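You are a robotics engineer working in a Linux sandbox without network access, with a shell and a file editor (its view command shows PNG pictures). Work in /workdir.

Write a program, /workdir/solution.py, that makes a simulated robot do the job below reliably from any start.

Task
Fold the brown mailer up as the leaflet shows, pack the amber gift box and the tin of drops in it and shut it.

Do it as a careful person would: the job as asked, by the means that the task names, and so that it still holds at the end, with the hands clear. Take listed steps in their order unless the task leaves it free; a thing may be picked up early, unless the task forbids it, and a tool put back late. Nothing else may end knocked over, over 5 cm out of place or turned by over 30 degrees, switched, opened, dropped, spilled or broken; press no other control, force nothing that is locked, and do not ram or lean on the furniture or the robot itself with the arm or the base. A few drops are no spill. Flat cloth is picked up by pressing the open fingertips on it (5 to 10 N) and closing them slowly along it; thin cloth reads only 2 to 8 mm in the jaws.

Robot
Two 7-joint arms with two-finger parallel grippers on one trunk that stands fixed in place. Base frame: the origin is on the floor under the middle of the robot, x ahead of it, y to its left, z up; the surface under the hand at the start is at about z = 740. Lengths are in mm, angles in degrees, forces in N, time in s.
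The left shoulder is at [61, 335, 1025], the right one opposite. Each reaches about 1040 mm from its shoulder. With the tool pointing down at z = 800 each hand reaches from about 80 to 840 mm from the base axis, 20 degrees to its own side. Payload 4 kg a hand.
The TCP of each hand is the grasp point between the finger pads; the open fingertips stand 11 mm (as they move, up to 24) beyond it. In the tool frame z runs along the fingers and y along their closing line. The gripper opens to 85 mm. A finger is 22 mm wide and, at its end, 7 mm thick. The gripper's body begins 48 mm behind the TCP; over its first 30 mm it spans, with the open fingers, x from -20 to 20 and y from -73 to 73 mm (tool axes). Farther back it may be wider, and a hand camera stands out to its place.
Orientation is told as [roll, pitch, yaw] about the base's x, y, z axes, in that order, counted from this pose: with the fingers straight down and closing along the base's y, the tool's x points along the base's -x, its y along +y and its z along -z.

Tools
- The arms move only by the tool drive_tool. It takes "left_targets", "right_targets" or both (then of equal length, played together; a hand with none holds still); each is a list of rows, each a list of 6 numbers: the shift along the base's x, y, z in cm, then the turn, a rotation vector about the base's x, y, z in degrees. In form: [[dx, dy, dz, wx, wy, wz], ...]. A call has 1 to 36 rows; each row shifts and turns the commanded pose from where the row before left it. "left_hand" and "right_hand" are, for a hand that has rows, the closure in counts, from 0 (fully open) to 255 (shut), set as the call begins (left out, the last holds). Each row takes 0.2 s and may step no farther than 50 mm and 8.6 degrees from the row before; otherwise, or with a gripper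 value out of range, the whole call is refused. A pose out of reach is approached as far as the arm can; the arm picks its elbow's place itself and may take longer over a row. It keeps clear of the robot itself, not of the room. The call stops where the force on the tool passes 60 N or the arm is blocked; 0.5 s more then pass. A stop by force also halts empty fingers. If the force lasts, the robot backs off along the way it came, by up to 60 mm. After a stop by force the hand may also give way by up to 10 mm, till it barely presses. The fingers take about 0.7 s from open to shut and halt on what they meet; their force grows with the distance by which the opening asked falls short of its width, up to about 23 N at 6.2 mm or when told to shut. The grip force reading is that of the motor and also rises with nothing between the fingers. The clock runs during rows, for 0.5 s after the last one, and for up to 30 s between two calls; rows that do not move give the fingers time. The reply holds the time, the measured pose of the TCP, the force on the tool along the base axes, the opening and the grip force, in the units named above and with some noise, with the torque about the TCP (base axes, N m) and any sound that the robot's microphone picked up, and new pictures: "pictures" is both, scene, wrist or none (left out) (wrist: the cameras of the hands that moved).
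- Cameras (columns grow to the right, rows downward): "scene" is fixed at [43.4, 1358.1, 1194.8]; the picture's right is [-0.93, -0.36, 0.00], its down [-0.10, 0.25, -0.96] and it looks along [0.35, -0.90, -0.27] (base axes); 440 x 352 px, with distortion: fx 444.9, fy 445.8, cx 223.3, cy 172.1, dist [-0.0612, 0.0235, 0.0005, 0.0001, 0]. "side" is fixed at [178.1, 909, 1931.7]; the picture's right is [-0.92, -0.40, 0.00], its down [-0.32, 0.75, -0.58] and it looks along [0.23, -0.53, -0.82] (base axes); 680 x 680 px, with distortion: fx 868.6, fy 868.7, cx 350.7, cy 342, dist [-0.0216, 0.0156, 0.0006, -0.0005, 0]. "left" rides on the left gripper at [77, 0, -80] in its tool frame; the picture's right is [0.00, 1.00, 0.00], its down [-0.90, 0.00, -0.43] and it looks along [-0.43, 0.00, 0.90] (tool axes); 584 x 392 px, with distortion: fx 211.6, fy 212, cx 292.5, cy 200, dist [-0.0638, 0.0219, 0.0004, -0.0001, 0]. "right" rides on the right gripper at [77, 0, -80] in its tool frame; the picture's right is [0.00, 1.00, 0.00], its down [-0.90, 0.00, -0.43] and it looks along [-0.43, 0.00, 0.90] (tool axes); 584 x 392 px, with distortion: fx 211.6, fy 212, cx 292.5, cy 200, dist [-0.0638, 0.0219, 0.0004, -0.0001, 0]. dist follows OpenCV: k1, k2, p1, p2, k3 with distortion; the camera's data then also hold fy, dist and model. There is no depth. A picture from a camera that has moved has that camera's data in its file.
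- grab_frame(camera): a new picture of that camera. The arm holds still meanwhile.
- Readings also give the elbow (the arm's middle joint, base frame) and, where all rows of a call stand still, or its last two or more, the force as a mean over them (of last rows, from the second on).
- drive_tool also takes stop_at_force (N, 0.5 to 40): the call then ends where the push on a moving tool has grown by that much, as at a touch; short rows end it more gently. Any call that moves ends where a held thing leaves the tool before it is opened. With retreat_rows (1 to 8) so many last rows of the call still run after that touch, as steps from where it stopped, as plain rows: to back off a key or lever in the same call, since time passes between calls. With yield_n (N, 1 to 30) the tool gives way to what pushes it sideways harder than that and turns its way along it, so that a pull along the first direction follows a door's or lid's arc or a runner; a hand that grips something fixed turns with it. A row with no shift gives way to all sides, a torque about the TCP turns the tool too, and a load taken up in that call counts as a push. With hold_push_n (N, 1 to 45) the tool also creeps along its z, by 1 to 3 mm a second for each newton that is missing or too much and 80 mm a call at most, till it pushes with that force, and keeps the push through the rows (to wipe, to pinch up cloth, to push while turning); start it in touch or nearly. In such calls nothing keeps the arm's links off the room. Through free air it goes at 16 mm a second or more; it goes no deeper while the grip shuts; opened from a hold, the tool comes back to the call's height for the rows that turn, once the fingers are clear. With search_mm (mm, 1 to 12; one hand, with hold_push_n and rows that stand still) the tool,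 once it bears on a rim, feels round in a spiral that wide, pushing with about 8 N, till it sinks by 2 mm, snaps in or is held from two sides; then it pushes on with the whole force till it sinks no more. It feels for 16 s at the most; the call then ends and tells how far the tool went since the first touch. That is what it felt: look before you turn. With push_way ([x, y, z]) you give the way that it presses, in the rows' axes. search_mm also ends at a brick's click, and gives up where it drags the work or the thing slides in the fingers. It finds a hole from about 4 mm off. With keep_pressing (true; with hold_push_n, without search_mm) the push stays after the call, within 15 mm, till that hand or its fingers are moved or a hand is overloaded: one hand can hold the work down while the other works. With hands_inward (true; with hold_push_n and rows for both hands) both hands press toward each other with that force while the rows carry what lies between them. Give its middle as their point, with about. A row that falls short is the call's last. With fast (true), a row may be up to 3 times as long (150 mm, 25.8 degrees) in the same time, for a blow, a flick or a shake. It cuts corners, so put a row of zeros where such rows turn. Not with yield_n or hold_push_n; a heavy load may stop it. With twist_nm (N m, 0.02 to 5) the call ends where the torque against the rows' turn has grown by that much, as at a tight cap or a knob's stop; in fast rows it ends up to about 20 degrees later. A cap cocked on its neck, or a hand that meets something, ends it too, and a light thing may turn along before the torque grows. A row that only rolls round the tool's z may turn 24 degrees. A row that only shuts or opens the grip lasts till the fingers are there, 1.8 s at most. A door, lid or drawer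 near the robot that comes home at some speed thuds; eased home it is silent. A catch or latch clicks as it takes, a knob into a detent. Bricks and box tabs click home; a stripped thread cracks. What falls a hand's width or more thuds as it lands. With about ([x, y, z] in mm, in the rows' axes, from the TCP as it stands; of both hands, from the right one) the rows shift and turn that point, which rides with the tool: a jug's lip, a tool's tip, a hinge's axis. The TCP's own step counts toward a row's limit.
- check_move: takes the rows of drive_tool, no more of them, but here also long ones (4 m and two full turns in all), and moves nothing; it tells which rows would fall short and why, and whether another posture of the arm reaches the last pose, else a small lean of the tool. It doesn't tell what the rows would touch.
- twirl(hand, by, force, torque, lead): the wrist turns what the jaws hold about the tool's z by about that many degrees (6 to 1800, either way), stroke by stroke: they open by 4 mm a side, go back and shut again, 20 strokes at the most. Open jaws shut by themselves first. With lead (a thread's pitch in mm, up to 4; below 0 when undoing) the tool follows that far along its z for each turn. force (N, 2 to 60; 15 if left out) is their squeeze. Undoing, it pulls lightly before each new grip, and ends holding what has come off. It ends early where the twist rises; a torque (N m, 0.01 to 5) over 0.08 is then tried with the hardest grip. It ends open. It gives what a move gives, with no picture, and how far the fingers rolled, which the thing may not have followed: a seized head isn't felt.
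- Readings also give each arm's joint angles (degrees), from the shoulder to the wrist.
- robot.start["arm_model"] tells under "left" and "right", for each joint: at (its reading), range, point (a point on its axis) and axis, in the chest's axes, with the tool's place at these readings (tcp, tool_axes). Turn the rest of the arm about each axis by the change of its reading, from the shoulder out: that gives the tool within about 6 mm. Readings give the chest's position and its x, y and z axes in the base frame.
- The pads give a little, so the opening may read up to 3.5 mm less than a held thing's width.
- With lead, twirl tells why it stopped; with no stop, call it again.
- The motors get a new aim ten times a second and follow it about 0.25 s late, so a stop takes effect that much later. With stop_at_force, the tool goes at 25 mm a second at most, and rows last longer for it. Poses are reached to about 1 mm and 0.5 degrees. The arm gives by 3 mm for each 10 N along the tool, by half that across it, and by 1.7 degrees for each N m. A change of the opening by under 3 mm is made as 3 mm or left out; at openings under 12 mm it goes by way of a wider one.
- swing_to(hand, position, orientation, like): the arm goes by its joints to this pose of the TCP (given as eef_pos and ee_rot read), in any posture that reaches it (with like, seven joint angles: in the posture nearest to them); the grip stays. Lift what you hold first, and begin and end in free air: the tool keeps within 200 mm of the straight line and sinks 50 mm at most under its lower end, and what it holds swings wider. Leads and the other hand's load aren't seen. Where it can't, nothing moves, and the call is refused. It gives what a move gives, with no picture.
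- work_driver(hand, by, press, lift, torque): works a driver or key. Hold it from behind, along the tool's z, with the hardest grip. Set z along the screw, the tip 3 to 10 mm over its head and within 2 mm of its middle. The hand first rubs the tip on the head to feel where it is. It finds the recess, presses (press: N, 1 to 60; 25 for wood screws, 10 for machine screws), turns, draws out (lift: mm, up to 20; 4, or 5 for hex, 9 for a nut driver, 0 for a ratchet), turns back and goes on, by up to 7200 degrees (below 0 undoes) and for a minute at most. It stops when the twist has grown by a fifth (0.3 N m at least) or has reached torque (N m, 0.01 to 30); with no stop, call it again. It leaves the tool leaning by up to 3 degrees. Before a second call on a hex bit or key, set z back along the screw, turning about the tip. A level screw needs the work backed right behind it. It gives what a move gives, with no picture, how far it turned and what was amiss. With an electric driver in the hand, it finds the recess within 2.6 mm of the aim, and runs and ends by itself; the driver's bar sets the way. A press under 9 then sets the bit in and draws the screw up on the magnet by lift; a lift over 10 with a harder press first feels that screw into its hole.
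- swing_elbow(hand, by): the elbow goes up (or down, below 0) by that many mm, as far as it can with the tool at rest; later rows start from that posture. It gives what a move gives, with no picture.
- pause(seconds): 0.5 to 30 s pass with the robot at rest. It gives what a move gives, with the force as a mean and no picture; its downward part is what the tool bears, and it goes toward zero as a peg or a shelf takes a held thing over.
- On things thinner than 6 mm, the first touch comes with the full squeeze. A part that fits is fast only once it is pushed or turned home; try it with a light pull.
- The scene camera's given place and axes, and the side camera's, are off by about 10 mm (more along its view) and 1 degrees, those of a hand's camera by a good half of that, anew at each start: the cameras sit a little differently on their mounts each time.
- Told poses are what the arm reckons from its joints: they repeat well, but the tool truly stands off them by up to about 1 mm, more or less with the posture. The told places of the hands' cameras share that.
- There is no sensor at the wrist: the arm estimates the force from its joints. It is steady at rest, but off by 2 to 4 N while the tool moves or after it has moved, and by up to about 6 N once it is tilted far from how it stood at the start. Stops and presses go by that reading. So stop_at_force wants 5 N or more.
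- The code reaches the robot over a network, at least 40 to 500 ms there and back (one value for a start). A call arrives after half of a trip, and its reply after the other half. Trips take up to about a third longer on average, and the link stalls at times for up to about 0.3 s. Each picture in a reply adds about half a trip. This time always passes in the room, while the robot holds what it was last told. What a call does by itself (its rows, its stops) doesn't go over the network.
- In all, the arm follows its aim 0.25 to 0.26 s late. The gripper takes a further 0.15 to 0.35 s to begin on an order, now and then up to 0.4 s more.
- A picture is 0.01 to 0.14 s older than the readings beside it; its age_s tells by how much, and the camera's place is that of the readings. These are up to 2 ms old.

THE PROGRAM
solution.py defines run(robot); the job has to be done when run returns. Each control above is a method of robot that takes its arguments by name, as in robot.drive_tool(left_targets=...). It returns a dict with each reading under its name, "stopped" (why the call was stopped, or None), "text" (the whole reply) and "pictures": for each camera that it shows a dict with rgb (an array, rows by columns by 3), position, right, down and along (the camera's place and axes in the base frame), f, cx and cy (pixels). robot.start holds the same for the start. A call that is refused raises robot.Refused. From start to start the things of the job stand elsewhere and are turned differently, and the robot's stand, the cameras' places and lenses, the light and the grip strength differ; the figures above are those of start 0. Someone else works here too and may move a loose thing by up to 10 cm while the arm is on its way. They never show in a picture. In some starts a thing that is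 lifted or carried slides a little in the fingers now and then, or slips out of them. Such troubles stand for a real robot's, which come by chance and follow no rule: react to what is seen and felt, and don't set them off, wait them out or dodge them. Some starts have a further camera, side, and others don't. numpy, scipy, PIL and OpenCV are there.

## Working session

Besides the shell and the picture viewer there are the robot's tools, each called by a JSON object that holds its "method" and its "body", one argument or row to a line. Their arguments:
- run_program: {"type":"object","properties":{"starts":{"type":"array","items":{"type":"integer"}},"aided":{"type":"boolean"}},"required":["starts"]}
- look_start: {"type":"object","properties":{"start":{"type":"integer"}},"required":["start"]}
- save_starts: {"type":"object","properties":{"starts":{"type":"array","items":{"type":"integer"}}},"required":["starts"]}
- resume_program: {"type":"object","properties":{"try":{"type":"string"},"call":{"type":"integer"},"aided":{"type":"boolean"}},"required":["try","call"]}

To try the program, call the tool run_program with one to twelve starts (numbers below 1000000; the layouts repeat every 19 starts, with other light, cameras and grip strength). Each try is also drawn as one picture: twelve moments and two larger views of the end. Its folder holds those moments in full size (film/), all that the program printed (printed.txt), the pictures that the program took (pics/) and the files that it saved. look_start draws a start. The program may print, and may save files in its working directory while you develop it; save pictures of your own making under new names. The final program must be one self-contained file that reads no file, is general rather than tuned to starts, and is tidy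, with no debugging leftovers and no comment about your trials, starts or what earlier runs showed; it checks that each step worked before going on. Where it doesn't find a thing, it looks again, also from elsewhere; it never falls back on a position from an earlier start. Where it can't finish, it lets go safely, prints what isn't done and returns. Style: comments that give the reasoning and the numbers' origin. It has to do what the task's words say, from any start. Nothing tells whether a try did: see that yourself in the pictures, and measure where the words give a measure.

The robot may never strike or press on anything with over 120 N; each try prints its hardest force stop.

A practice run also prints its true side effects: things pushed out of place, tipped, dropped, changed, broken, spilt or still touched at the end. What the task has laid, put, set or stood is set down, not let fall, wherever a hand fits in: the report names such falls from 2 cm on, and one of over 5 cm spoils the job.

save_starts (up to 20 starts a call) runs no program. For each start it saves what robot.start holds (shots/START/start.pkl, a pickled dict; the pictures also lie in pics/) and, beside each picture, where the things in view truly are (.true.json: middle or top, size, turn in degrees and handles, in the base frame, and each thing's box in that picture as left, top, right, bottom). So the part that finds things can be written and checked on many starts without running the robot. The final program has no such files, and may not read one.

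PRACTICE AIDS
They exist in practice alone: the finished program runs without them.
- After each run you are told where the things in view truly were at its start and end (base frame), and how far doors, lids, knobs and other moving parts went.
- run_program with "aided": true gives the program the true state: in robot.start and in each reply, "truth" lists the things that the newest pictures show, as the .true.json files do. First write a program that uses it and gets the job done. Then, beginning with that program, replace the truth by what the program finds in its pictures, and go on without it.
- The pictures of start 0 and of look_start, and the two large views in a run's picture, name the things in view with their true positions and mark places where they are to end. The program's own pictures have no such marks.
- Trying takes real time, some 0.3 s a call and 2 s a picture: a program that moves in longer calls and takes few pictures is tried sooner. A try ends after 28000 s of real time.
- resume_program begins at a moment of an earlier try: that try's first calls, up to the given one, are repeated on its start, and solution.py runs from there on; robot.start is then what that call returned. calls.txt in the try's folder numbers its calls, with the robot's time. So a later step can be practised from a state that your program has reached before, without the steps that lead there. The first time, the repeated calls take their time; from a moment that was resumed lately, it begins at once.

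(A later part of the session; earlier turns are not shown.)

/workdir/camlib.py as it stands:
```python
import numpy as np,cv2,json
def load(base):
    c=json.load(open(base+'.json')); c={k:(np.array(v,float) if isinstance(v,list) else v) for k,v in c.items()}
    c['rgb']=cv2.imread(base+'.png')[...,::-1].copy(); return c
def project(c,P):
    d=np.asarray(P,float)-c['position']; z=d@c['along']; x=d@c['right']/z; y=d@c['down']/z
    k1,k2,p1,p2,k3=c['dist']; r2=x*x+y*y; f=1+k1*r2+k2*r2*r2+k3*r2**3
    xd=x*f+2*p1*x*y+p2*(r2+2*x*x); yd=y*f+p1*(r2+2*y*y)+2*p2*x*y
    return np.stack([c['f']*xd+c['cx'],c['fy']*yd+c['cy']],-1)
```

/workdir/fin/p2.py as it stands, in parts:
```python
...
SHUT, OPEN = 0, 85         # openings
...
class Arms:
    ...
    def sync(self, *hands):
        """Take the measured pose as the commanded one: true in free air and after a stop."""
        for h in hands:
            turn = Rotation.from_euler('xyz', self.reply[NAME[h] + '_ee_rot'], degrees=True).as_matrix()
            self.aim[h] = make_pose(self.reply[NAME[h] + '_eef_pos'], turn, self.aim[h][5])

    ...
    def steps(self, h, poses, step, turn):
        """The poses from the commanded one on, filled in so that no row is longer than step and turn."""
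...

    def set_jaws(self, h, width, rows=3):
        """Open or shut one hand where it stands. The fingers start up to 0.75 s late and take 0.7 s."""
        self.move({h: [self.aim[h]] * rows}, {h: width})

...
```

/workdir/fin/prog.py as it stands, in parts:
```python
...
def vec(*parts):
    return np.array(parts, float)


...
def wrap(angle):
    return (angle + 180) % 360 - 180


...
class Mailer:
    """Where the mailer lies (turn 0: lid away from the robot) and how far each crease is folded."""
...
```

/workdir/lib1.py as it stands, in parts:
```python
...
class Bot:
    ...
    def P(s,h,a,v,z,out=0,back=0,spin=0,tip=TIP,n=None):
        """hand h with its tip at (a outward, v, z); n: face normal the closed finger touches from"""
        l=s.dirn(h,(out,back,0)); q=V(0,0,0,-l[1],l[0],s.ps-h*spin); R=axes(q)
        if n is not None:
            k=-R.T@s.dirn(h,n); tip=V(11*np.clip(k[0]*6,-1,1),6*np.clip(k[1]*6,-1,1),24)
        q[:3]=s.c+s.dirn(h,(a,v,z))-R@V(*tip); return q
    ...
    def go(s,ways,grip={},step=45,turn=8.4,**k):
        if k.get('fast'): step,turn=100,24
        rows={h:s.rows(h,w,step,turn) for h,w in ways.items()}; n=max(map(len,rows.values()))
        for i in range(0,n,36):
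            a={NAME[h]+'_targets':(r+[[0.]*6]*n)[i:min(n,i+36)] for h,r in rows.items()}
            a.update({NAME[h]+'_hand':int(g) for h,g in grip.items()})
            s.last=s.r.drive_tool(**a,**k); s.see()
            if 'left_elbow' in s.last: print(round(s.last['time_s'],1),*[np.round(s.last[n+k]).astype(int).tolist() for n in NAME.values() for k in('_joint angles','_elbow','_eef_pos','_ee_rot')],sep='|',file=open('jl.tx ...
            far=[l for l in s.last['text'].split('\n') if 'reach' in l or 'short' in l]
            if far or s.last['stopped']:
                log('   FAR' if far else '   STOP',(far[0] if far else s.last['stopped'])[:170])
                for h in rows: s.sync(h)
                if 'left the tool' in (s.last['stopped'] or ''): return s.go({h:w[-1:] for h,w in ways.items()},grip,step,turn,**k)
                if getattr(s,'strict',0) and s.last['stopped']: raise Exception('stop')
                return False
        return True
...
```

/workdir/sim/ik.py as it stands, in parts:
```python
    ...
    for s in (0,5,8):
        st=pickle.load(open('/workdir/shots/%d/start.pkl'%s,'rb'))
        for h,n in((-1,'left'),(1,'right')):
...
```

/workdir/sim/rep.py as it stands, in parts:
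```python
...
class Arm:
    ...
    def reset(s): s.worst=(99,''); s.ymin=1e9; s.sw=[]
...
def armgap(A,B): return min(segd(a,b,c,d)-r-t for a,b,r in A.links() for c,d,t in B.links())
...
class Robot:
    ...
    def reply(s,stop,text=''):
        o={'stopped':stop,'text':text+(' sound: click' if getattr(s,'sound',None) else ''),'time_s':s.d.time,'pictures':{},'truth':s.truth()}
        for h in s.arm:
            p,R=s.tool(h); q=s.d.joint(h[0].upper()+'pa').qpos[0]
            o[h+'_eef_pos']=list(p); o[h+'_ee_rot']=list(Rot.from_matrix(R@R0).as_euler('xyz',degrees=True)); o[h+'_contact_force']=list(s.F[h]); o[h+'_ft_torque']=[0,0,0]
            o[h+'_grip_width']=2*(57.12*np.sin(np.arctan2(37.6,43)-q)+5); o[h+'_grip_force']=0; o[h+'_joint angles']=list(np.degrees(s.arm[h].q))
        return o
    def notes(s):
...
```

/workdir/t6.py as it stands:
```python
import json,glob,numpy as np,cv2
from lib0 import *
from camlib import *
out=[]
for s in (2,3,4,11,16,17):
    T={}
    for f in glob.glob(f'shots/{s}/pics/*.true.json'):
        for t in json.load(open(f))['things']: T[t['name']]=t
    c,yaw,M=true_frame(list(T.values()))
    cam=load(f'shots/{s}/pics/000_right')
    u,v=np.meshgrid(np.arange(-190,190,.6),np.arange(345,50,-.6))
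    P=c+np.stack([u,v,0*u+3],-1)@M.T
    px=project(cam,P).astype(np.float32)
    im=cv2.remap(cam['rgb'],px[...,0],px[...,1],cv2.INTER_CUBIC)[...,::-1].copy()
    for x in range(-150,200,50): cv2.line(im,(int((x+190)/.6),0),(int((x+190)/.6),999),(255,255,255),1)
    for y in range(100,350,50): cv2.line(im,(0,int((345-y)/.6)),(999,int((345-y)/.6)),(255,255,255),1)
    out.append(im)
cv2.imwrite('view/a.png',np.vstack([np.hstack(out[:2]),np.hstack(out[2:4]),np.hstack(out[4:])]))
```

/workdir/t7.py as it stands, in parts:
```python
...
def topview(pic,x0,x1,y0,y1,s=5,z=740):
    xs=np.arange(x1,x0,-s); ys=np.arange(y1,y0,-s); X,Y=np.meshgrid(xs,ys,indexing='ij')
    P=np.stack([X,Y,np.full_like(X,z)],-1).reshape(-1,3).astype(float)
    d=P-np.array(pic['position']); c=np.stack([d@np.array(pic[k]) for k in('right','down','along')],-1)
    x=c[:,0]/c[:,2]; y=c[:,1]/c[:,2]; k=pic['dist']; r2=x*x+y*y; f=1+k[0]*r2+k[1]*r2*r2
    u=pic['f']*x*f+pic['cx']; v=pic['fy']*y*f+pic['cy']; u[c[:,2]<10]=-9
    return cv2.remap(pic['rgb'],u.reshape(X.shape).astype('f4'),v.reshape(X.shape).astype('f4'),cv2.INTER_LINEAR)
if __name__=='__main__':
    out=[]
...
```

```bash
cd /workdir; cat sim/arm.py sim/h.py; cat sim/t6.py; cat mk lg; cat fin/tv1.py
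```

```text
import numpy as np, pickle
from scipy.spatial.transform import Rotation as Rot
def axrot(a,t):
    c,s=np.cos(t),np.sin(t); x,y,z=a
    return c*np.eye(3)+s*np.array([[0,-z,y],[z,0,-x],[-y,x,0]])+(1-c)*np.outer(a,a)
class Kin:
    def __init__(s,m):
        s.at=np.radians(m['at']); s.P=np.array(m['point'])+[0,0,1024.8]; s.A=np.array(m['axis']); s.A/=np.linalg.norm(s.A,axis=1)[:,None]
        s.tcp=np.array(m['tcp'])+[0,0,1024.8]; s.R=np.array(m['tool_axes']).T; s.lim=np.radians(m['range'])
    def fk(s,q):
        R=np.eye(3); t=np.zeros(3); P=[]; A=[]
        for i in range(7):
            p=R@s.P[i]+t; a=R@s.A[i]; P.append(p); A.append(a); T=axrot(a,q[i]-s.at[i]); R=T@R; t=T@(t-p)+p
        p=R@s.tcp+t; P=np.array(P); A=np.array(A)
        return p,R@s.R,np.vstack([np.cross(A,p-P).T/1000,A.T]),P
def swivel(h,P):
    S,E,W=P[1],P[3],P[5]; n=(W-S)/np.linalg.norm(W-S); e1=np.array([0,0,1])-n*n[2]; e1/=np.linalg.norm(e1); e2=np.cross(n,e1)*h
    return np.degrees(np.arctan2((E-S)@e2,(E-S)@e1))
am=pickle.load(open('/workdir/shots/5/start.pkl','rb'))['arm_model']; K={-1:Kin(am['left']),1:Kin(am['right'])}
import sys,os; sys.path.insert(0,'/workdir'); sys.path.insert(0,'/workdir/sim')
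import rep, lib1
from lib1 import *
lib1.log=log=print
def setup(L=None,R=None,kin=False,wall=None,**k):
    r=rep.Robot(**k); b=Bot(r); b.locate(); r.wall=wall or b.c[1]-700
    for h,f in((-1,L),(1,R)):
        q=b.P(h,*(f or (250,0,200,0,0,20))); r.place(NAME[h],q[:3],axes(q),255); b.cmd[h]=q; r.arm[NAME[h]].set(posture(h,q,20),q[:3],axes(q)); r.arm[NAME[h]].reset()
    r.kin=kin; b.last=r.pause(1); b.see(); b.show('start'); return r,b
from h import *
exec(open('/workdir/st3.py').read()); exec(open('/workdir/st4.py').read())
A={"B":(88,151),"F":(88,144),"lid":(0,40),"Lw":(86,170),"Rw":(86,170),**{k:(90,171) for k in("LFe","RFe","LBe","RBe")},**{k:(90,100) for k in("Lo","Lt","Li","Ro","Rt","Ri")}}
r,b=setup((240,-40,130,15,0,0),(240,-40,130,15,0,0),pose=(516,0,-90),angles=A)
hold_front(b,-1); close(b,**eval('dict(%s)'%sys.argv[1])); r.sheet()
#!/bin/bash
# mk stagefiles... < main
(cd /workdir; cat lib1.py "$@"; cat) > /workdir/solution.py; python3 -m py_compile /workdir/solution.py
#!/bin/bash
# newest run's logs
n=$(ls -d /workdir/runs/* | sed 's/.*\///; s/_.*//' | sort -n | tail -1)
for d in /workdir/runs/${n}_*; do echo "== $d"; cat $d/log.txt 2>/dev/null; done
import pickle,glob,time
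from p1 import *
for f in sorted(glob.glob('/workdir/runs/031*/survey.pkl')):
    S=pickle.load(open(f,'rb')); T={t['name']:t for s in S for t in s['truth']}; t0=time.time()
    M={h:np.zeros(7) for h in NAME}; vs=[View(s['pictures'][NAME[h]],M[h]) for s in S[:3] for h in NAME]
    m=search(vs,Mailer(460,0),275,25,range(0,360,12)); m=search(vs,m,24,8,range(-9,10,3)); t1=time.time()
    m,q0=fit(vs,m,mounts=list(M.values())); t2=time.time(); r=Room(vs,m); t=T['brown mailer']
    tr=vec(*t['centre'][:2],t['yaw']+90); e=lambda m:np.round(wrap(vec(m.x,m.y,m.turn)-tr),1)
    v4=[View(S[3]['pictures'][NAME[h]],M[h]).confine(r) for h in NAME]
    print(f[-13:-11],e(m),'q%.2f'%q0,[(e(a),round(b,2)) for a,b in (fit(v,m) for v in(v4,v4[:1],v4[1:]))],vars(r))
    print('   ',*[np.round(M[h],1) for h in NAME]); t3=time.time(); o=[]
    for it in(GIFT_BOX,TIN):
        t=T[it.name]
        for v in vs[0 if it.hand<0 else 1::2]+vs[1 if it.hand<0 else 0:2]:
            p=it.find([v],(r.near,r.far,r.right,r.left),lambda x,y:r.holds(x,y,30)); o.append('%.2f%s'%(it.score,'' if p is None else np.round(wrap(p-vec(*t['centre'][:2],t['yaw'])))[:2 if it.is_round else 3].astype(int)))
    print('   ',*o,'t %.1f %.1f %.1f'%(t1-t0,t2-t1,time.time()-t3))
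```

```bash
cd /workdir; cat > sim/kt.py <<'EOF'
"""kinematic walk through the final program"""
import sys,os,pickle,json,glob,inspect; sys.path[:0]=['/workdir/sim','/workdir/fin']
import numpy as np, rep
from scipy.spatial.transform import Rotation as Rot
os.system('cd /workdir/fin; cat p1.py p2.py p3.py > prog.py')
import prog as P
from prog import *
class R(rep.Robot):
    kin=True; quiet=False
    def where(s):
        return '<'.join('%s:%d'%(f.function,f.lineno) for f in inspect.stack(0)[2:7] if f.filename.endswith('prog.py') and f.function not in('move','swing','set_jaws','until','<lambda>'))[:70]
    def chk(s,t0):
        n=s.notes(); s.calls+=1
        if n: s.msgs.append('%s %s'%(s.where(),n))
    def drive_tool(s,**k):
        t0=s.d.time; o=super().drive_tool(**k); s.d.time+=.8; s.chk(t0); return o
    def swing_to(s,hand,position,orientation,like):
        a=s.arm[hand]; Rm=rep.rpy(*orientation); q0=a.q.copy(); like=np.array(like)
        a.set(like,np.array(position),Rm); a.note(np.array(position)); s.cmd[hand]=s.aim[hand]=(np.array(position),Rm); s.agap=min(s.agap,rep.armgap(*s.arm.values()))
        s.d.time+=1+np.degrees(np.abs(a.q-q0).max())/45; s.chk(0); return s.reply(None)
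    def pause(s,seconds): s.d.time+=seconds; return s.reply(None)
    def grab_frame(s,camera): return s.reply(None)
def walk(n,wall=None,far=None,near=None,upto=99):
    T={}
    for f in glob.glob('/workdir/shots/%d/pics/*.true.json'%n):
        j=json.load(open(f)); 
        for t in (j if isinstance(j,list) else j['things']): T[t['name']]=t
    st=pickle.load(open('/workdir/shots/%d/start.pkl'%n,'rb'))
    r=R(); r.msgs=[]; r.calls=0; r.wall=wall
    for h in('left','right'):
        p=np.array(st[h+'_eef_pos']); Rm=rep.rpy(*st[h+'_ee_rot']); r.cmd[h]=r.aim[h]=(p,Rm); r.arm[h].set(st[h+'_joint angles'],p,Rm); r.arm[h].reset()
    r.start=r.reply(None); t=T['brown mailer']; true=Mailer(*t['centre'][:2],wrap(t['yaw']+90))
    room=object.__new__(Room); room.near,room.far,room.right,room.left=near,far,wall,wall+1290
    P.search=lambda v,m,*a:true; P.fit=lambda v,m,*a,**k:(m,1); P.Room=lambda *a:room
    class J(Job):
        def take_views(s,p): return []
        def locate(s,v,doubtful=()):
            if 'back' in doubtful and s.mailer.fold['back']==0: s.mailer.fold['back']=8
            return True
        def spot(s,item,views,near=None):
            t=T[item.name]; s.places.setdefault(item,vec(*t['centre'][:2],t['yaw'])); return True
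        def inside(s,item): return vec(*item.place,0)
        def pinch(s,h,w): s.arms.set_jaws(h,SHUT,4)
        def check_held(s,i): pass
    class A(Arms):
        def opening(s,h): return 9
        def note(s,r): s.reply=r; s.clicks+=2
    P.Arms=A; j=J(r); ts=[]
    for what,act in j.steps()[:upto]:
        try: act()
        except Failed as e: r.msgs.append('FAILED %s: %s'%(what,e)); break
        ts.append(int(r.d.time))
    return r,j,ts,T
ROOMS=json.load(open('/workdir/sim/rooms.json')) if os.path.exists('/workdir/sim/rooms.json') else {}
if __name__=='__main__':
    for n in map(int,sys.argv[2:]):
        near,far,wall=ROOMS[str(n)]
        r,j,ts,T=walk(n,wall,far,near,int(sys.argv[1])); print('==',n,ROOMS[str(n)],ts,'calls',r.calls)
        for m in r.msgs: print('  ',m)
EOF
ls shots/3 shots/3/pics; python3 - <<'EOF'
import json,glob
j=json.load(open(glob.glob('/workdir/shots/3/pics/*scene.true.json')[0]))
print(type(j)); 
for t in (j if isinstance(j,list) else j['things']):
    if not t['name'].startswith('brown mailer '): print(t)
EOF
cat t7.py | head -40
```

```text
shots/3:
pics
start.pkl

shots/3/pics:
000_left.json
000_left.png
000_left.true.json
000_right.json
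000_right.png
000_right.true.json
000_scene.json
000_scene.png
000_scene.true.json
000_side.json
000_side.png
000_side.true.json
<class 'dict'>
{'name': 'brown mailer', 'centre': [507.0, -19.0, 741.0], 'size': [216.0, 133.0, 3.0], 'yaw': -144.0, 'tilt': 0, 'foot_top_z': [740.0, 743.0], 'box': [173, 202, 255, 223]}
{'name': 'amber gift box', 'centre': [519.0, 312.0, 751.0], 'size': [75.0, 50.0, 22.0], 'yaw': 154.0, 'tilt': 0, 'foot_top_z': [740.0, 762.0], 'box': [142, 238, 180, 262]}
{'name': 'tin of drops', 'centre': [414.0, -323.0, 750.0], 'size': [54.0, 54.0, 20.0], 'yaw': 139.0, 'tilt': 0, 'foot_top_z': [740.0, 760.0], 'box': [258, 182, 273, 191]}
import numpy as np, cv2, json, pickle
from camlib import *
def topview(pic,x0,x1,y0,y1,s=5,z=740):
    xs=np.arange(x1,x0,-s); ys=np.arange(y1,y0,-s); X,Y=np.meshgrid(xs,ys,indexing='ij')
    P=np.stack([X,Y,np.full_like(X,z)],-1).reshape(-1,3).astype(float)
    d=P-np.array(pic['position']); c=np.stack([d@np.array(pic[k]) for k in('right','down','along')],-1)
    x=c[:,0]/c[:,2]; y=c[:,1]/c[:,2]; k=pic['dist']; r2=x*x+y*y; f=1+k[0]*r2+k[1]*r2*r2
    u=pic['f']*x*f+pic['cx']; v=pic['fy']*y*f+pic['cy']; u[c[:,2]<10]=-9
    return cv2.remap(pic['rgb'],u.reshape(X.shape).astype('f4'),v.reshape(X.shape).astype('f4'),cv2.INTER_LINEAR)
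if __name__=='__main__':
    out=[]
    for i in range(19):
        st=pickle.load(open(f'shots/{i}/start.pkl','rb')); T=json.load(open(f'shots/{i}/pics/000_scene.true.json'))
        row=[]
        for cam in('scene','side','right'):
            if cam not in st['pictures']: row.append(None); continue
            im=topview(st['pictures'][cam],0,1400,-1200,1200).astype(int); blue=(im[...,2]>im[...,0]+10)
            blue=cv2.morphologyEx(blue.astype('u1'),cv2.MORPH_OPEN,np.ones((5,5)))
            xs=np.arange(1400,0,-5); ys=np.arange(1200,-1200,-5)
            sel=blue[(xs>350)&(xs<800)]; e=[ys[np.nonzero(r)[0].max()] for r in sel if r.any()]
            l=[ys[np.nonzero(r)[0].min()] for r in sel if r.any()]
            far=[xs[np.nonzero(r)[0].min()] for r in blue.T if r.any()]
            row.append((int(np.percentile(e,15)),int(np.percentile(l,85)),int(np.percentile(far,85))) if e else None)
        T=T if isinstance(T,list) else T['things']
        m=[t for t in T if t['name']=='brown mailer']
        print(i,m[0]['centre'][:2] if m else None,row, [round(v) for v in st['right_elbow']],[round(v) for v in st['right_eef_pos']])
```

```bash
cd /workdir; python3 t7.py; cd fin; python3 tv1.py | grep near | sed 's/np.float64//g' | cut -c1-400; ls ../runs | tail -30 | tr '\n' ' '
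```

```text
0 [480.0, 166.0] [(-515, 735, 980), (-520, 760, 1025), (-555, 690, 895)] [184, -212, 1409] [376, 9, 987]
1 [482.0, 18.0] [(-705, 555, 1020), (-745, 414, 1010), (-765, 389, 1050)] [254, -506, 1355] [468, -276, 1018]
2 [533.0, 109.0] [(-565, 614, 1090), (-610, 639, 1140), (-590, 639, 1110)] [204, -312, 1420] [446, -114, 1074]
3 [507.0, -19.0] [(-630, 640, 1115), (-650, 484, 960), (-635, 579, 1105)] [170, -365, 1430] [422, -184, 1066]
4 [541.0, 58.0] [(-620, 444, 1075), (-660, 495, 1100), (-635, 640, 1015)] [205, -310, 1419] [446, -112, 1072]
5 [431.0, -50.0] [(-740, 400, 1091), (-710, 590, 1135), (-680, 265, 1110)] [296, -472, 1343] [552, -298, 975]
6 [502.0, 87.0] [(-670, 575, 1090), (-525, 765, 1115), (-545, 589, 1130)] [214, -330, 1416] [443, -124, 1040]
7 [432.0, 35.0] [(-590, 569, 869), (-590, 665, 1010), (-645, 605, 995)] [214, -325, 1416] [444, -118, 1053]
8 [412.0, 84.0] [(-585, 535, 1115), (-540, 735, 867), (-525, 454, 1040)] [293, -325, 1375] [528, -131, 984]
9 [437.0, -43.0] [(-605, 570, 1120), (-570, 524, 1044), (-600, 285, 1141)] [298, -463, 1345] [556, -290, 988]
10 [396.0, -14.0] [(-755, 630, 1160), (-639, 639, 840), (-630, 489, 1050)] [245, -438, 1387] [489, -238, 1070]
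11 [370.0, -44.0] [(-755, 530, 1005), (-604, 490, 990), (-745, 274, 1030)] [226, -245, 1402] [502, -376, 1018]
12 [522.0, -133.0] [(-670, 465, 1100), (-645, 565, 1060), (-640, 254, 1055)] [264, -176, 1359] [506, -370, 999]
13 [519.0, -17.0] [(-635, 470, 1017), (-670, 564, 1091), (-705, 260, 1125)] [267, -530, 1332] [513, -337, 986]
14 [435.0, -157.0] [(-635, 560, 980), (-720, 340, 910), (-755, 279, 1040)] [218, -233, 1403] [482, -390, 1026]
15 [542.0, -123.0] [(-770, 390, 1175), (-750, 414, 1000), (-745, 344, 1160)] [186, -230, 1414] [451, -396, 1066]
16 [459.0, -36.0] [(-639, 530, 985), (-675, 600, 1090), (-685, 480, 1070)] [254, -424, 1386] [496, -223, 1057]
17 [422.0, 200.0] [(-615, 629, 1045), (-620, 670, 1015), (-684, 660, 1110)] [162, -262, 1427] [374, -47, 1028]
18 [503.0, -126.0] [(-735, 475, 1155), (-670, 555, 1120), (-680, 385, 1060)] [260, -503, 1352] [471, -272, 1011]
19 [ 0.6 -1.4 -0.2] q0.98 [(array([ 0.2, -1.3, -0.1]), (0.96)), (array([ 0.1, -1.6, -0.2]), (0.95)), (array([ 0.4, -0.6,  0. ]), (0.91))] {'near': (180.0), 'right': (-545.0), 'left': (745.0), 'far': (765.0)}
29 [-1.4  0.8 -0.2] q0.98 [(array([-1. ,  1. , -0.1]), (0.96)), (array([-1.1,  2.1, -0.2]), (0.93)), (array([-1.1,  0.3, -0.1]), (0.93))] {'near': (235.0), 'right': (-645.0), 'left': (645.0), 'far': (830.0)}
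30 [-0.   0.8  0.3] q0.98 [(array([0.3, 1.9, 0.4]), (0.97)), (array([0.4, 0.9, 0.3]), (0.92)), (array([0.4, 2.6, 0.4]), (0.95))] {'near': (185.0), 'right': (-740.0), 'left': (540.0), 'far': (745.0)}
31 [ 0.6 -1.1  0.1] q0.98 [(array([ 0.5, -1. ,  0.1]), (0.96)), (array([-0. , -0.5,  0.1]), (0.93)), (array([ 0.8, -1.3,  0.1]), (0.95))] {'near': (235.0), 'right': (-645.0), 'left': (645.0), 'far': (830.0)}
37 [ 0.8 -0.9  0.4] q0.93 [(array([ 0.5, -0.4,  0.3]), (0.93)), (array([ 0.3, -1.9,  0.2]), (0.87)), (array([0.3, 0.4, 0.3]), (0.95))] {'near': (285.0), 'right': (-700.0), 'left': (595.0), 'far': (925.0)}
014_start5 015_start27 015_start5 015_start8 016_start27 016_start5 016_start8 017_start24 017_start5 017_start6 018_start5 019_start5 020_start5 021_start5 022_start5 023_start24 023_start5 023_start6 024_start24 025_start24 026_start24 027_start24 028_start24 029_start24 030_start24 031_start19 031_start29 031_start30 031_start31 031_start37 
```

```bash
cd /workdir; cat > /tmp/rooms.py <<'EOF'
import sys; sys.path.insert(0,'/workdir')
from t7 import *
R={}
for i in range(19):
    st=pickle.load(open(f'shots/{i}/start.pkl','rb')); e=[];n=[]
    for cam in('scene','side','right','left'):
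        if cam not in st['pictures']: continue
        im=topview(st['pictures'][cam],0,1400,-1200,1200).astype(int); blue=(im[...,2]>im[...,0]+10)
        blue=cv2.morphologyEx(blue.astype('u1'),cv2.MORPH_OPEN,np.ones((5,5)))
        xs=np.arange(1400,0,-5); ys=np.arange(1200,-1200,-5)
        sel=blue[(xs>350)&(xs<800)]; q=[ys[np.nonzero(r)[0].max()] for r in sel if r.any()]
        if q and cam!='left': e.append(np.percentile(q,15))
        q=[xs[np.nonzero(r)[0].max()] for r in blue.T[(ys>0)&(ys<450)] if r.any()]
        if q and cam in('side','scene'): n.append(np.median(q))
    near=int(np.mean(n)); R[i]=[near,near+590,int(np.median(e))]
R.update({0:[180,765,-545],10:[235,830,-645],11:[185,745,-740],12:[235,830,-645],18:[285,925,-700]})
print(R); json.dump(R,open('sim/rooms.json','w'))
EOF
python3 /tmp/rooms.py; cd sim; time python3 kt.py 99 5
```

```text
{0: [180, 765, -545], 1: [180, 770, -745], 2: [280, 870, -590], 3: [292, 882, -635], 4: [267, 857, -635], 5: [295, 885, -710], 6: [277, 867, -545], 7: [192, 782, -590], 8: [252, 842, -540], 9: [277, 867, -600], 10: [235, 830, -645], 11: [185, 745, -740], 12: [235, 830, -645], 13: [287, 877, -670], 14: [187, 777, -720], 15: [340, 930, -750], 16: [232, 822, -675], 17: [265, 855, -620], 18: [285, 925, -700]}Traceback (most recent call last):
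  File "/workdir/sim/kt.py", line 58, in <module>
    r,j,ts,T=walk(n,wall,far,near,int(sys.argv[1])); print('==',n,ROOMS[str(n)],ts,'calls',r.calls)
             ~~~~^^^^^^^^^^^^^^^^^^^^^^^^^^^^^^^^^^
  File "/workdir/sim/kt.py", line 29, in walk
    r=R(); r.msgs=[]; r.calls=0; r.wall=wall
  File "/workdir/sim/rep.py", line 109, in __init__
    mujoco.mj_forward(m,d); s.run(.3); s.start=s.reply(None); s.start['arm_model']=s.am
                                               ~~~~~~~^^^^^^
  File "/workdir/sim/rep.py", line 204, in reply
    o[h+'_eef_pos']=list(p); o[h+'_ee_rot']=list(Rot.from_matrix(R@R0).as_euler('xyz',degrees=True)); o[h+'_contact_force']=list(s.F[h]); o[h+'_ft_torque']=[0,0,0]
                                                                                                                                 ~~~^^^
KeyError: 'left'

real	0m0.442s
user	0m0.503s
sys	0m0.069s
```

```bash
cd /workdir/sim; sed -i 's/    kin=True; quiet=False/    quiet=False/; s/r=R(); r.msgs/r=R(); r.kin=True; r.msgs/' kt.py; time python3 kt.py 99 5 0
```

```text
== 5 [295, 885, -710] [13, 58, 163, 213, 330, 351, 374, 462, 534] calls 260
   fold_back_wall:986<fold_until:730  !! l j7=-174 sw34..38
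   fold_back_wall:990<fold_until:730  !! l j7=-206 sw12..37
   fold_back_wall:993<fold_until:730  !! l j7=-216 sw14..19
   fold_back_wall:995<fold_until:730  !! l j7=-216 sw13..34
   look:659<fold_until:730  !! l j7=-225 sw9..13
   drag:922  !! l j7=-258 sw7..8
   drag:923  !! l j7=-259 sw7..7
   drag:925  !! l j7=-260 sw7..7
   drag:927  !! l j7=-259 sw8..9
   drag:928  !! l j7=-255 sw9..9
   look:659<square_up:936  !! l j7=-253 sw9..12
   fold_front_wall:1019<fold_until:730  !! l j7=-241 sw9..10
   fold_ears:1070  !! wall 80
   fold_ears:1069  !! wall 87
   look:659<fold_until:730  !! l j7=272 sw48..87
   travel:595<hold_front:1163<fold_wing:1200  !! l j7=262 sw86..86
   look:659<fold_until:730  !! r j7=271 sw47..87
   travel:595<crease_tuck:1222<shut_lid:1252  !! r j7=274 sw86..86
== 0 [180, 765, -545] [12, 56, 161, 210, 334, 356, 378, 466, 538] calls 260
   pick:765<stand_aside:814  !! l j7=180 sw-6..-3
   fold_back_wall:990<fold_until:730  !! l j7=-172 sw12..37
   fold_back_wall:993<fold_until:730  !! l j7=-202 sw15..22
   fold_back_wall:995<fold_until:730  !! l j7=-202 sw14..35
   look:659<fold_until:730  !! l j7=-201 sw8..16
   drag:922  !! l j7=-238 sw9..9
   drag:923  !! l j7=-240 sw9..9
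   drag:925  !! l j7=-241 sw8..9
   drag:927  !! l j7=-241 sw9..11
   drag:928  !! l j7=-238 sw11..11
   look:659<square_up:936  !! l j7=-235 sw11..14
   fold_front_wall:1019<fold_until:730  !! l j7=-209 sw7..11
   fold_front_wall:1022<fold_until:730  !! l j4=158 sw43..43
   fold_front_wall:1025<fold_until:730  !! l j4=164 sw50..53
   fold_front_wall:1035<fold_until:730  !! l j4=154 sw11..47
   fold_front_wall:1037<fold_until:730  !! l far sw11..38
   fold_ears:1069  !! l j7=171 sw49..58
   fold_ears:1070  !! l j7=173 sw49..58
   fold_ears:1069  !! l j7=173 sw33..56
   fold_ears:1070  !! l j7=171 sw35..47
   look:659<ears:1307  !! l j7=172 sw30..46
   fold_ears:1069  !! wall 86
   fold_ears:1070  !! wall 39
   fold_ears:1069  !! wall 58
   fold_side:1119  !! l j4=4 sw-1..17
   fold_side:1123  !! l j7=-178 sw31..31
   fold_side:1124  !! l j7=-207 sw22..31
   fold_side:1125  !! l j7=-205 sw22..22
   fold_side:1130  !! l j7=-208 sw22..22
   fold_side:1130  !! l j7=-211 sw22..22
   fold_side:1130  !! l j7=-213 sw22..22
   fold_side:1130  !! l j7=-215 sw22..22
   fold_side:1130  !! l j7=-216 sw22..22
   fold_side:1130  !! l j7=-217 sw22..22
   fold_side:1132  !! l j7=-216 sw22..22
   fold_side:1133  !! l j7=-218 sw21..22
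   fold_side:1134  !! l j7=-217 sw21..21
   fold_side:1136  !! l j7=-217 sw21..21
   fold_side:1140  !! l j7=-214 sw22..22
   fold_side:1144  !! l j7=-213 sw22..22
   fold_side:1145  !! l j7=-211 sw22..22
   fold_side:1151  !! l j7=-210 sw22..22
   look:659<sides:1313  !! l j7=-209 sw18..22
   travel:595<fold_side:1102  !! l j7=-224 sw15..16
   fold_wing:1208  !! l j4=141 sw56..58
   look:659<fold_until:730  !! l j7=290 sw55..90
   travel:595<hold_front:1163<fold_wing:1200  !! l j7=282 sw90..90
   fold_wing:1205  !! r far sw-156..40 ; r inward -156
   fold_wing:1207  !! r far sw46..49
   look:659<fold_until:730  !! r j7=266 sw47..81
   travel:595<crease_tuck:1222<shut_lid:1252  !! r j7=272 sw81..81
   crease_tuck:1223<shut_lid:1252  !! r far sw-167..-167 ; r inward -167
   crease_tuck:1224<shut_lid:1252  !! r j4=-0 sw47..126
   shut_lid:1256  !! r far sw20..51
   shut_lid:1257  !! r far sw-162..56 ; r inward -162
   shut_lid:1258  !! r j4=-7 sw-131..-131 ; r inward -131
   shut_lid:1261  !! r j4=-92 sw-154..-128 ; r inward -154
   shut_lid:1266  !! r j4=-95 sw-157..-154 ; r inward -157
   shut_lid:1272  !! r j4=-112 sw-150..-133 ; r inward -150
   look:659  !! r j4=-99 sw-137..-135 ; r inward -137
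real	0m3.830s
user	0m3.957s
sys	0m0.075s
```

```bash
cd /workdir; python3 -c "
import pickle; a=pickle.load(open('shots/5/start.pkl','rb'))['arm_model']; print(a['left']['range'],a['right']['range'])"; cat lib1.py | head -150; cat st3_ok.py
```

```text
[[-175.0, 175.0], [-126.0, 126.0], [-175.0, 175.0], [2.0, 145.0], [-175.0, 175.0], [-117.0, 117.0], [-175.0, 175.0]] [[-175.0, 175.0], [-126.0, 126.0], [-175.0, 175.0], [2.0, 145.0], [-175.0, 175.0], [-117.0, 117.0], [-175.0, 175.0]]
import numpy as np, cv2, time
from scipy.spatial.transform import Rotation as Rot
R0=np.diag([-1.,1.,-1.])
def V(*a): return np.array(a,float)
def rotv(w): return Rot.from_rotvec(w,degrees=True).as_matrix()
def sin(a): return np.sin(np.radians(a))
def cos(a): return np.cos(np.radians(a))
NAME={-1:'left',1:'right'}
SHORT={'front wall':'F','back wall':'B','lid':'lid','tuck flap':'tuck','left front ear':'LFe','right front ear':'RFe','left back ear':'LBe','right back ear':'RBe','left outer wall':'Lo','left wall top':'Lt','left inner wall':'Li','right outer wall':'Ro','right wall top':'Rt','right inner wall':'Ri','left lid wing':'Lw','right lid wing':'Rw'}
def log(*a):
    with open('log.txt','a') as f: print(*a,file=f)
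def axes(q):
    """pose = [x,y,z, lean rotation vector x,y, yaw]"""
    return rotv([q[3],q[4],0])@rotv([0,0,q[5]])@R0
TIP=V(0,0,24)
class Bot:
    def __init__(s,robot):
        s.r=robot; s.last=robot.start; s.cmd={}; s.A={}; s.c=V(430,0,740); s.ps=0
        for h in NAME: s.sync(h,-h*150)
        s.see()
    def pose(s,h,near=None):
        near=s.cmd[h][5] if near is None else near
        R=Rot.from_euler('xyz',s.last[NAME[h]+'_ee_rot'],degrees=True).as_matrix(); n=R[:,2]; w=np.cross([0,0,1],n)
        w=w/max(1e-9,np.linalg.norm(w))*np.degrees(np.arccos(min(1,n[2]))); Z=rotv(-w)@R; y=np.degrees(np.arctan2(Z[1,0],Z[0,0]))
        return V(*s.last[NAME[h]+'_eef_pos'],w[0],w[1],near+(y-near+180)%360-180)
    def sync(s,h,near=None): s.cmd[h]=s.pose(h,near)
    def see(s):
        t={x['name']:x for x in s.last.get('truth',[])}; s.t=t; s.seen=[]
        s.heard=getattr(s,'heard',[])+[l for l in s.last['text'].split('\n') if l.strip() and not l.startswith(('left_','right_','chest','time_s','stops so','left joints','right joints')) and 'reach' not in l and 'picture' not in l]+[k for k in s.last if not k.startswith(('left','right','chest','time_s','stop','text','pictures','truth','arm_model'))]
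        for k,v in SHORT.items():
            if 'brown mailer '+k in t: s.A[v]=t['brown mailer '+k]['now']; s.seen.append(v)
    def locate(s):
        t=s.t
        if 'brown mailer' not in t: log('   mailer unseen'); return
        m=t['brown mailer']; A=[(0,0)]; B=[m['centre'][:2]]
        for n,q in(('front wall',(0,-66.7)),('back wall',(0,66.7)),('left outer wall',(-108.5,0)),('right outer wall',(108.5,0))):
            if 'brown mailer '+n in t: A.append(q); B.append(t['brown mailer '+n]['pivot'][:2])
        A=np.array(A,float); B=np.array(B,float); yaw=m['yaw']; c=B.mean(0)-rotv([0,0,yaw])[:2,:2]@A.mean(0)
        s.c=V(c[0],c[1],740); s.ps=(yaw+90+180)%360-180
    def dirn(s,h,d): return rotv([0,0,s.ps-90])@V(h*d[0],d[1],d[2])
    def P(s,h,a,v,z,out=0,back=0,spin=0,tip=TIP,n=None):
        """hand h with its tip at (a outward, v, z); n: face normal the closed finger touches from"""
        l=s.dirn(h,(out,back,0)); q=V(0,0,0,-l[1],l[0],s.ps-h*spin); R=axes(q)
        if n is not None:
            k=-R.T@s.dirn(h,n); tip=V(11*np.clip(k[0]*6,-1,1),6*np.clip(k[1]*6,-1,1),24)
        q[:3]=s.c+s.dirn(h,(a,v,z))-R@V(*tip); return q
    def rows(s,h,way,step,turn):
        p=s.cmd[h]; pts=[p]
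        for q in way:
            n=max(1,int(np.ceil(max(np.linalg.norm(q[:3]-p[:3])/step,(np.linalg.norm(q[3:5]-p[3:5])+abs(q[5]-p[5]))/turn)-1e-6)))
            pts+=[p+(q-p)*(i+1)/n for i in range(n)]; p=q
        s.cmd[h]=p
        return [[float(x) for x in(*(b[:3]-a[:3])/10,*Rot.from_matrix(axes(b)@axes(a).T).as_rotvec(degrees=True))] for a,b in zip(pts,pts[1:])]
    def go(s,ways,grip={},step=45,turn=8.4,**k):
        if k.get('fast'): step,turn=100,24
        rows={h:s.rows(h,w,step,turn) for h,w in ways.items()}; n=max(map(len,rows.values()))
        for i in range(0,n,36):
            a={NAME[h]+'_targets':(r+[[0.]*6]*n)[i:min(n,i+36)] for h,r in rows.items()}
            a.update({NAME[h]+'_hand':int(g) for h,g in grip.items()})
            s.last=s.r.drive_tool(**a,**k); s.see()
            if 'left_elbow' in s.last: print(round(s.last['time_s'],1),*[np.round(s.last[n+k]).astype(int).tolist() for n in NAME.values() for k in('_joint angles','_elbow','_eef_pos','_ee_rot')],sep='|',file=open('jl.txt','a'))
            far=[l for l in s.last['text'].split('\n') if 'reach' in l or 'short' in l]
            if far or s.last['stopped']:
                log('   FAR' if far else '   STOP',(far[0] if far else s.last['stopped'])[:170])
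                for h in rows: s.sync(h)
                if 'left the tool' in (s.last['stopped'] or ''): return s.go({h:w[-1:] for h,w in ways.items()},grip,step,turn,**k)
                if getattr(s,'strict',0) and s.last['stopped']: raise Exception('stop')
                return False
        return True
    def show(s,tag):
        m=s.t.get('brown mailer',{}); L=s.last; f=lambda v:','.join('%.0f'%x for x in v)
        a=' '.join('%s=%.0f'%(k,s.A[k]) for k in s.seen if abs(s.A[k]-getattr(s,'shown',{}).get(k,0))>1.2)
        s.shown=getattr(s,'shown',{}); s.shown.update({k:s.A[k] for k in s.seen if abs(s.A[k]-s.shown.get(k,0))>1.2})
        snd=' '.join(s.heard)[:200]; s.heard=[]
        log('%s [%.0f]'%(tag,L['time_s']),f(m.get('centre',[])),m.get('yaw'),'t%s'%m.get('tilt'),a,'| L',f(L['left_contact_force']),'R',f(L['right_contact_force']),snd,s.r.notes() if type(s.r).__module__=='rep' else '')
    def snap(s,tag,**k):
        if type(s.r).__module__=='rep': s.r.snap(tag,**k)
def span(a,b,d=8): return np.linspace(a,b,int(np.ceil(abs(a-b)/d))+1)[1:]
def turned(q,o,w):
    """pose q after a rigid turn w (rotation vector, degrees) about the point o"""
    T=rotv(w); R=T@axes(q)@R0; n=R[:,2]; l=np.cross([0,0,1],n); l=l/max(1e-9,np.linalg.norm(l))*np.degrees(np.arccos(min(1,n[2])))
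    Z=rotv(-l)@R; y=np.degrees(np.arctan2(Z[1,0],Z[0,0])); near=q[5]+w[2]
    return V(*(o+T@(q[:3]-o)),l[0],l[1],near+(y-near+180)%360-180)
def shift(q,d): return q+V(*d,0,0,0)
def up(q,dz): return shift(q,(0,0,dz))
def tipz(w): return -32+57.12*np.sqrt(1-((w/2-5)/57.12)**2)-.9
def counts(w): return int(np.clip((85.2-w)*3,0,255))
def unit(v): return v/np.linalg.norm(v)
def posture(h,q,sw):
    """joint angles for pose q with the elbow swung outward by sw"""
    R=axes(q); t=R[:,2]; S=V(61,-h*335,1025); W=q[:3]-310*t; d=min(np.linalg.norm(W-S),733); n=unit(W-S)
    a=(421**2-314**2+d*d)/2/d; e=unit(V(0,0,1)-n*n[2]); u=unit(a*n+np.sqrt(421**2-a*a)*(cos(sw)*e+sin(sw)*h*np.cross(n,e))); f=unit(d*n-421*u)
    a2,a4,a6=unit(np.cross(V(0,0,1),u)),unit(np.cross(u,f)),unit(np.cross(f,t))
    bend=lambda a,b:np.degrees(np.arccos(np.clip(a@b,-1,1)))
    roll=lambda a,b,k:-h*np.degrees(np.arctan2(np.cross(a,b)@k,a@b))
    return [float(x) for x in(h*np.degrees(np.arctan2(u[1],u[0])),bend(u,V(0,0,1)),roll(a2,a4,u),bend(u,f),roll(a4,a6,f),bend(f,t),roll(np.cross(t,a6),R[:,0],t))]
def swing(b,h,q,sw=25):
    if type(b.r).__module__=='rep':
        b.r.useik=False; b.go({h:[up(b.cmd[h],max(0,q[2]-b.cmd[h][2])),q]},fast=True); b.r.useik=True
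        return b.r.arm[NAME[h]].set(posture(h,q,sw),q[:3],axes(q))
    rpy=Rot.from_matrix(axes(q)@R0).as_euler('xyz',degrees=True)
    try: b.last=b.r.swing_to(hand=NAME[h],position=q[:3].tolist(),orientation=rpy.tolist(),like=posture(h,q,sw))
    except b.r.Refused as e: log('   swing refused',str(e)[:200]); return b.go({h:[q]})
    b.see(); b.cmd[h]=q.copy(); d=b.pose(h)-q
    print('swing',h,np.round(posture(h,q,sw)),np.round(b.last[NAME[h]+'_joint angles']),d.round(1),file=open('jl.txt','a')); return True
def wait(b,t): b.last=b.r.pause(seconds=t); b.see()
def home(b):
    todo=[-1,1]
    for k in range(4):
        if not todo: break
        h=todo.pop(0)
        try: b.last=b.r.swing_to(hand=NAME[h],position=[480,-h*210,980],orientation=[0,0,-h*20],like=[-5,30,-34,85,17,71,128]); b.sync(h,-h*20); b.see()
        except b.r.Refused as e: log('refused',str(e)[:200]); todo.append(h)
    b.show('home')
def press(b,g,a,v,out=15,back=0,spin=0,z=3,force=35,high=80,also={}):
    H=lambda dz:b.P(g,a,v,z+dz,out,back,spin,n=(0,0,1))
    b.go({g:[H(high),H(14)],**also},{g:255}); b.go({g:[H(-8)]},step=11)
    b.go({g:[b.cmd[g]]*6},hold_push_n=force,push_way=[0,0,-1],keep_pressing=True)
def lift(b,g,dz=80):
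    b.go({g:[up(b.cmd[g],dz)]}); b.sync(g)
def face(b,h,a,hinge,t,r,out,back,spin=0,over=0):
    """closed finger on the outer face of the front (hinge=-1) or back (+1) wall at fold angle t, r from the crease"""
    v=hinge*(66.7+r*cos(t)+1.5*sin(t)); z=1.5+r*sin(t)-1.5*cos(t)
    if over: return b.P(h,a,v,z,out,back,spin,tip=(hinge*11,0,24-over))
    return b.P(h,a,v,z,out,back,spin,n=(0,hinge*sin(t),-cos(t)))
def drag(b,target):
    for k in range(3):
        b.locate(); d=target-b.c[:2]
        if np.linalg.norm(d)<15 and abs(b.ps)<4: break
        D=lambda z:{h:[b.P(h,212,0,z,0,0,40)] for h in NAME}
        b.go(D(60),{-1:255,1:255},fast=True); b.go(D(12)); b.go(D(-2),step=8)
        c,ps=b.c.copy(),b.ps; w={h:[] for h in NAME}; n=int(max(np.linalg.norm(d),abs(ps)*3.7)/20)+1
        over=1+10/max(np.linalg.norm(d),abs(ps)*3.7)
        for i in range(1,n+1):
            b.c=c+V(*d,0)*i/n*over; b.ps=ps*(1-i/n*over)
            for h in NAME: w[h]+=D(-2)[h]
        b.go(w); b.go(D(40)); b.show('drag')
def raise_lid(b):
    h=-1
    def E(th,d,dz=-1):
        r=180-d*.95
        return b.P(h,132-d*.32,66.7+r*cos(th),r*sin(th)+dz,0,0,19,tip=(11,0,24))
    press(b,1,-10,0,12,force=30,also={h:[E(0,-7,60),E(0,-7,20)]})
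    for k in range(4):
        b.go({h:[E(0,-7)]},step=15); b.go({h:[E(0,6)]})
        b.go({h:[E(4,6),E(10,7),E(18,8),E(26,8),E(34,8),E(42,8)]}); b.show('lift')
        b.go({h:[E(34,7),E(26,6),E(20,4),E(16,0),E(14,-10),E(0,-7,30)]}); b.show('rel')
        if b.A.get('B',0)+.6*b.A.get('lid',0)>3.5: return True
def lidpush(b,th,a=66,r=215):
    cs,sn=cos(th),sin(th); o=1.5+11*sn+(30*cs if cs>0 else -5.4*cs)
    return b.P(-1,a,66.7+r*cs+o*sn,max(6,1.5+r*sn-o*cs),50-max(0,th-90)*.6,0,0)
def back_wall(b):
    h,g=-1,1
    b.go({h:[b.P(h,125,285,50,50,0,0),lidpush(b,0,110)]}); b.go({h:[lidpush(b,0)]},step=15)
    b.go({h:[lidpush(b,t) for t in span(0,80)]}); b.show('B80')
    b.go({h:[lidpush(b,t) for t in span(80,20,13)]}); lift(b,g,50); b.locate()
    press(b,g,205,0,14,high=45)
    b.go({h:[lidpush(b,t) for t in span(20,143)]})
    E=lambda t,r:face(b,h,40,1,t,r,10,12)
    b.go({h:[E(138,190),E(133,100),E(130,55),E(140,55),E(150,55),E(160,55)]}); b.show('B160')
    wait(b,7); b.show('B held')
    b.go({h:[E(145,55),E(130,55),E(133,100),E(138,190),lidpush(b,135)]+[lidpush(b,x) for x in span(135,76,12)]+[lidpush(b,74,190),b.P(h,260,60,150,15,0,20)]}); lift(b,g,60); b.show('B rest')
def front_wall(b,top=156):
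    h,g=-1,1; b.locate()
    def K(t): return b.P(g,20,66.7+175*cos(t)-1.5*sin(t),1.5+175*sin(t)+1.5*cos(t),15,min(-10,75-t-15),0,tip=(-11,0,24))
    def E(t):
        back=np.interp(t,[32,80],[-33,-15]); out=np.interp(t,[32,80],[8,20]); a=np.interp(t,[32,90],[28,42])
        return face(b,h,a,-1,t,68.6,out,back,over=np.interp(t,[32,60,100],[22,19,14])) if t<=100 else face(b,h,a,-1,t,54,out,back)
    u=E(32); fw=b.dirn(h,(0,-1,0)); pre=shift(u,30*fw)
    b.go({g:[b.P(g,230,-20,200,10,0,0),K(110)],h:[up(b.cmd[h],100),b.P(h,100,-90,150,0,-10,0)]},fast=True)
    swing(b,h,up(pre,90),40)
    b.go({g:[K(t) for t in span(110,52)]}); b.show('seesaw'); b.snap('seesaw',az=110)
    b.go({h:[pre,u]})
    b.go({g:[K(t) for t in span(52,96)]})
    press(b,g,-8,15,25,0); b.show('held'); b.snap('held',az=110); b.locate()
    b.go({h:[E(x) for x in span(32,top)]}); b.show('F%d'%top); wait(b,6); b.show('F held')
    b.go({h:[E(x) for x in span(top,72,14)]+[up(shift(E(72),15*fw),70)]}); lift(b,g); b.show('F rest')
def ear(b,h,e,top=172):
    """e=-1 front ear, +1 back ear"""
    W=82 if e<0 else 76
    w=V(0,e*cos(W),sin(W)); n=V(0,-e*sin(W),cos(W)); o=V(105.5,e*66.7,1.5); U=V(1,0,0)
    def E(t,l=46):
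        r=np.interp(t,[90,150],[24,17])
        m=sin(t)*U-cos(t)*n; p=o+r*w+l*(cos(t)*U+sin(t)*n)+1.5*m
        out,back=(np.interp(t,[0,90,170],[15,28,15]),np.interp(t,[0,120],[0,3])) if e<0 else (np.interp(t,[60,150],[52,40]),np.interp(t,[0,130],[12,-10]))
        return b.P(h,*p,out,back,0 if e<0 else 20,n=m)
    s=shift(E(0),b.dirn(h,(0,e*40,0))); side=b.dirn(h,(1,0,0))
    b.go({h:[shift(up(s,50),60*side),s]})
    b.go({h:[E(x) for x in span(-20,top,18)]}); b.show('ear%d'%top); b.snap('ear',az=140 if h<0 else 220)
    b.go({h:[E(x) for x in span(top,60,28)]+[shift(up(E(60),50),60*side)]}); b.show('ear rest')
def ears(b,h):
    g=-h
    b.go({h:[up(b.cmd[h],60),b.P(h,240,0,130,30,0,0)],g:[up(b.cmd[g],60),b.P(g,100,-10,130,15,0,0)]},fast=True); b.locate()
    swing(b,h,b.cmd[h],45); swing(b,g,b.cmd[g],25)
    press(b,g,35,-5,15,0,force=30)
    for e in(1,-1): ear(b,h,e)
    lift(b,g)
def pinch_front(b,g,a=72,deep=32,f=82,out=6):
    """hand g takes the front wall from above"""
    U=b.dirn(1,(1,0,0)); fo=b.c+b.dirn(1,(0,-66.7,1.5)); bo=b.c+b.dirn(1,(0,66.7,0))
    def G(th,r,t=0): return turned(turned(b.P(g,a,-66.7,1.5+r,out,0,90),fo,U*(90-th)),bo,-U*t)
    b.go({g:[V(*G(f,150)[:3],*b.cmd[g][3:])]},{g:counts(45)},fast=True); swing(b,g,G(f,130),30)
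    b.go({g:[G(f,78),G(f,68-deep)]},step=25)
    b.go({g:[b.cmd[g]]*3},{g:255}); b.show('pinched %.1f'%b.last[NAME[g]+'_grip_width']); return lambda t,F=f:G(F,68-deep,t)
def side(b,h,first):
    g=-h; away=b.dirn(h,(1,0,0)); F=82 if first else 86
    b.go({h:[up(b.cmd[h],max(0,900-b.cmd[h][2]))],g:[up(b.cmd[g],max(0,900-b.cmd[g][2]))]},{h:255},fast=True); b.locate()
    def E(t,out,spin,v,over=14): return b.P(h,108.5+139.5*cos(t)+1.5*sin(t),v,1.5+139.5*sin(t)-1.5*cos(t),out,0,spin,tip=(0,h*7*cos(spin),24-over))
    A=lambda t:E(t,45-t*.3,180,-42); u=A(9.5); ready=up(shift(u,35*away),90)
    b.go({h:[V(*b.P(h,270,-42,170)[:3],*b.cmd[h][3:])]},fast=True); swing(b,h,ready,0)
    G=pinch_front(b,g,f=F)
    b.go({g:[G(6),G(12),G(18)]})
    b.go({h:[shift(u,35*away),u]}); b.show('under'); b.snap('under',az=180+h*50)
    b.go({g:[G(12),G(6),up(G(0),-8)]}); b.show('down')
    b.go({h:[A(x) for x in span(10,88)]}); b.show('O88')
    b.go({g:[up(G(0,f),-6) for f in span(F,89)]}); b.show('upright')
    via=b.P(h,280,-10,170,35,0,180)
    b.go({h:[A(x) for x in span(88,36,13)]+[via]}); b.show('O rest')
    if first:
        L=lambda t,a=88:face(b,h,a,1,t,160,45,10,180)
        b.go({h:[L(58,220),L(58)]+[L(x) for x in span(58,90.5)]}); b.show('B push')
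        b.go({h:[L(70),L(70,220),via]}); b.show('B rest')
    R=lambda t:E(t,15*(88-t)/52,0,-8)
    swing(b,h,up(shift(R(36),25*away),90),30)
    b.go({h:[shift(R(36),10*away)]+[R(x) for x in span(36,88)]}); b.show('O88')
    def S(a,z,w=46,out=0,v=-8): return b.P(h,a,v,z,out,0,0,tip=(0,h*w/2,tipz(w)))
    b.go({h:[S(118,116)]}); b.go({h:[b.cmd[h]]*3},{h:counts(46)}); b.show('I0')
    for t,a,z in ((25,99,112),(50,83,103),(75,72,85),(90,65,70),(110,65,54),(125,65,42)):
        b.go({h:[S(a,z)]},step=15); b.show('I%d'%t)
    b.snap('I125',az=180+h*50)
    b.go({h:[S(76.5,35,34)]*3},{h:counts(34)}); b.go({h:[S(76.5,10,34)]},step=10); b.show('deep')
    b.go({h:[S(88.5,10,22)]*4},{h:counts(22)}); b.go({h:[S(98.5,10,12)]*5},{h:255}); w=b.last[NAME[h]+'_grip_width']; b.show('squeezed %.1f'%w); assert w<12
    b.go({h:[b.cmd[h]]*3},{h:counts(36)}); b.go({h:[b.P(h,105,-8,90)]}); b.show('open')
    b.go({h:[b.cmd[h]]*3},{h:255}); b.go({h:[b.P(h,105,-8,72),b.P(h,105,-8,58)]+[b.P(h,105,-8,58)]*2},step=7); b.show('top')
    b.go({h:[b.P(h,105,-8,90)],g:[up(b.cmd[g],6)]*3},{g:counts(25)})
    b.go({h:[up(b.cmd[h],60)],g:[up(b.cmd[g],100)]},pictures='both'); b.sync(h); b.sync(g); b.show('free'); b.snap('free',az=220,el=35,dist=600)
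```

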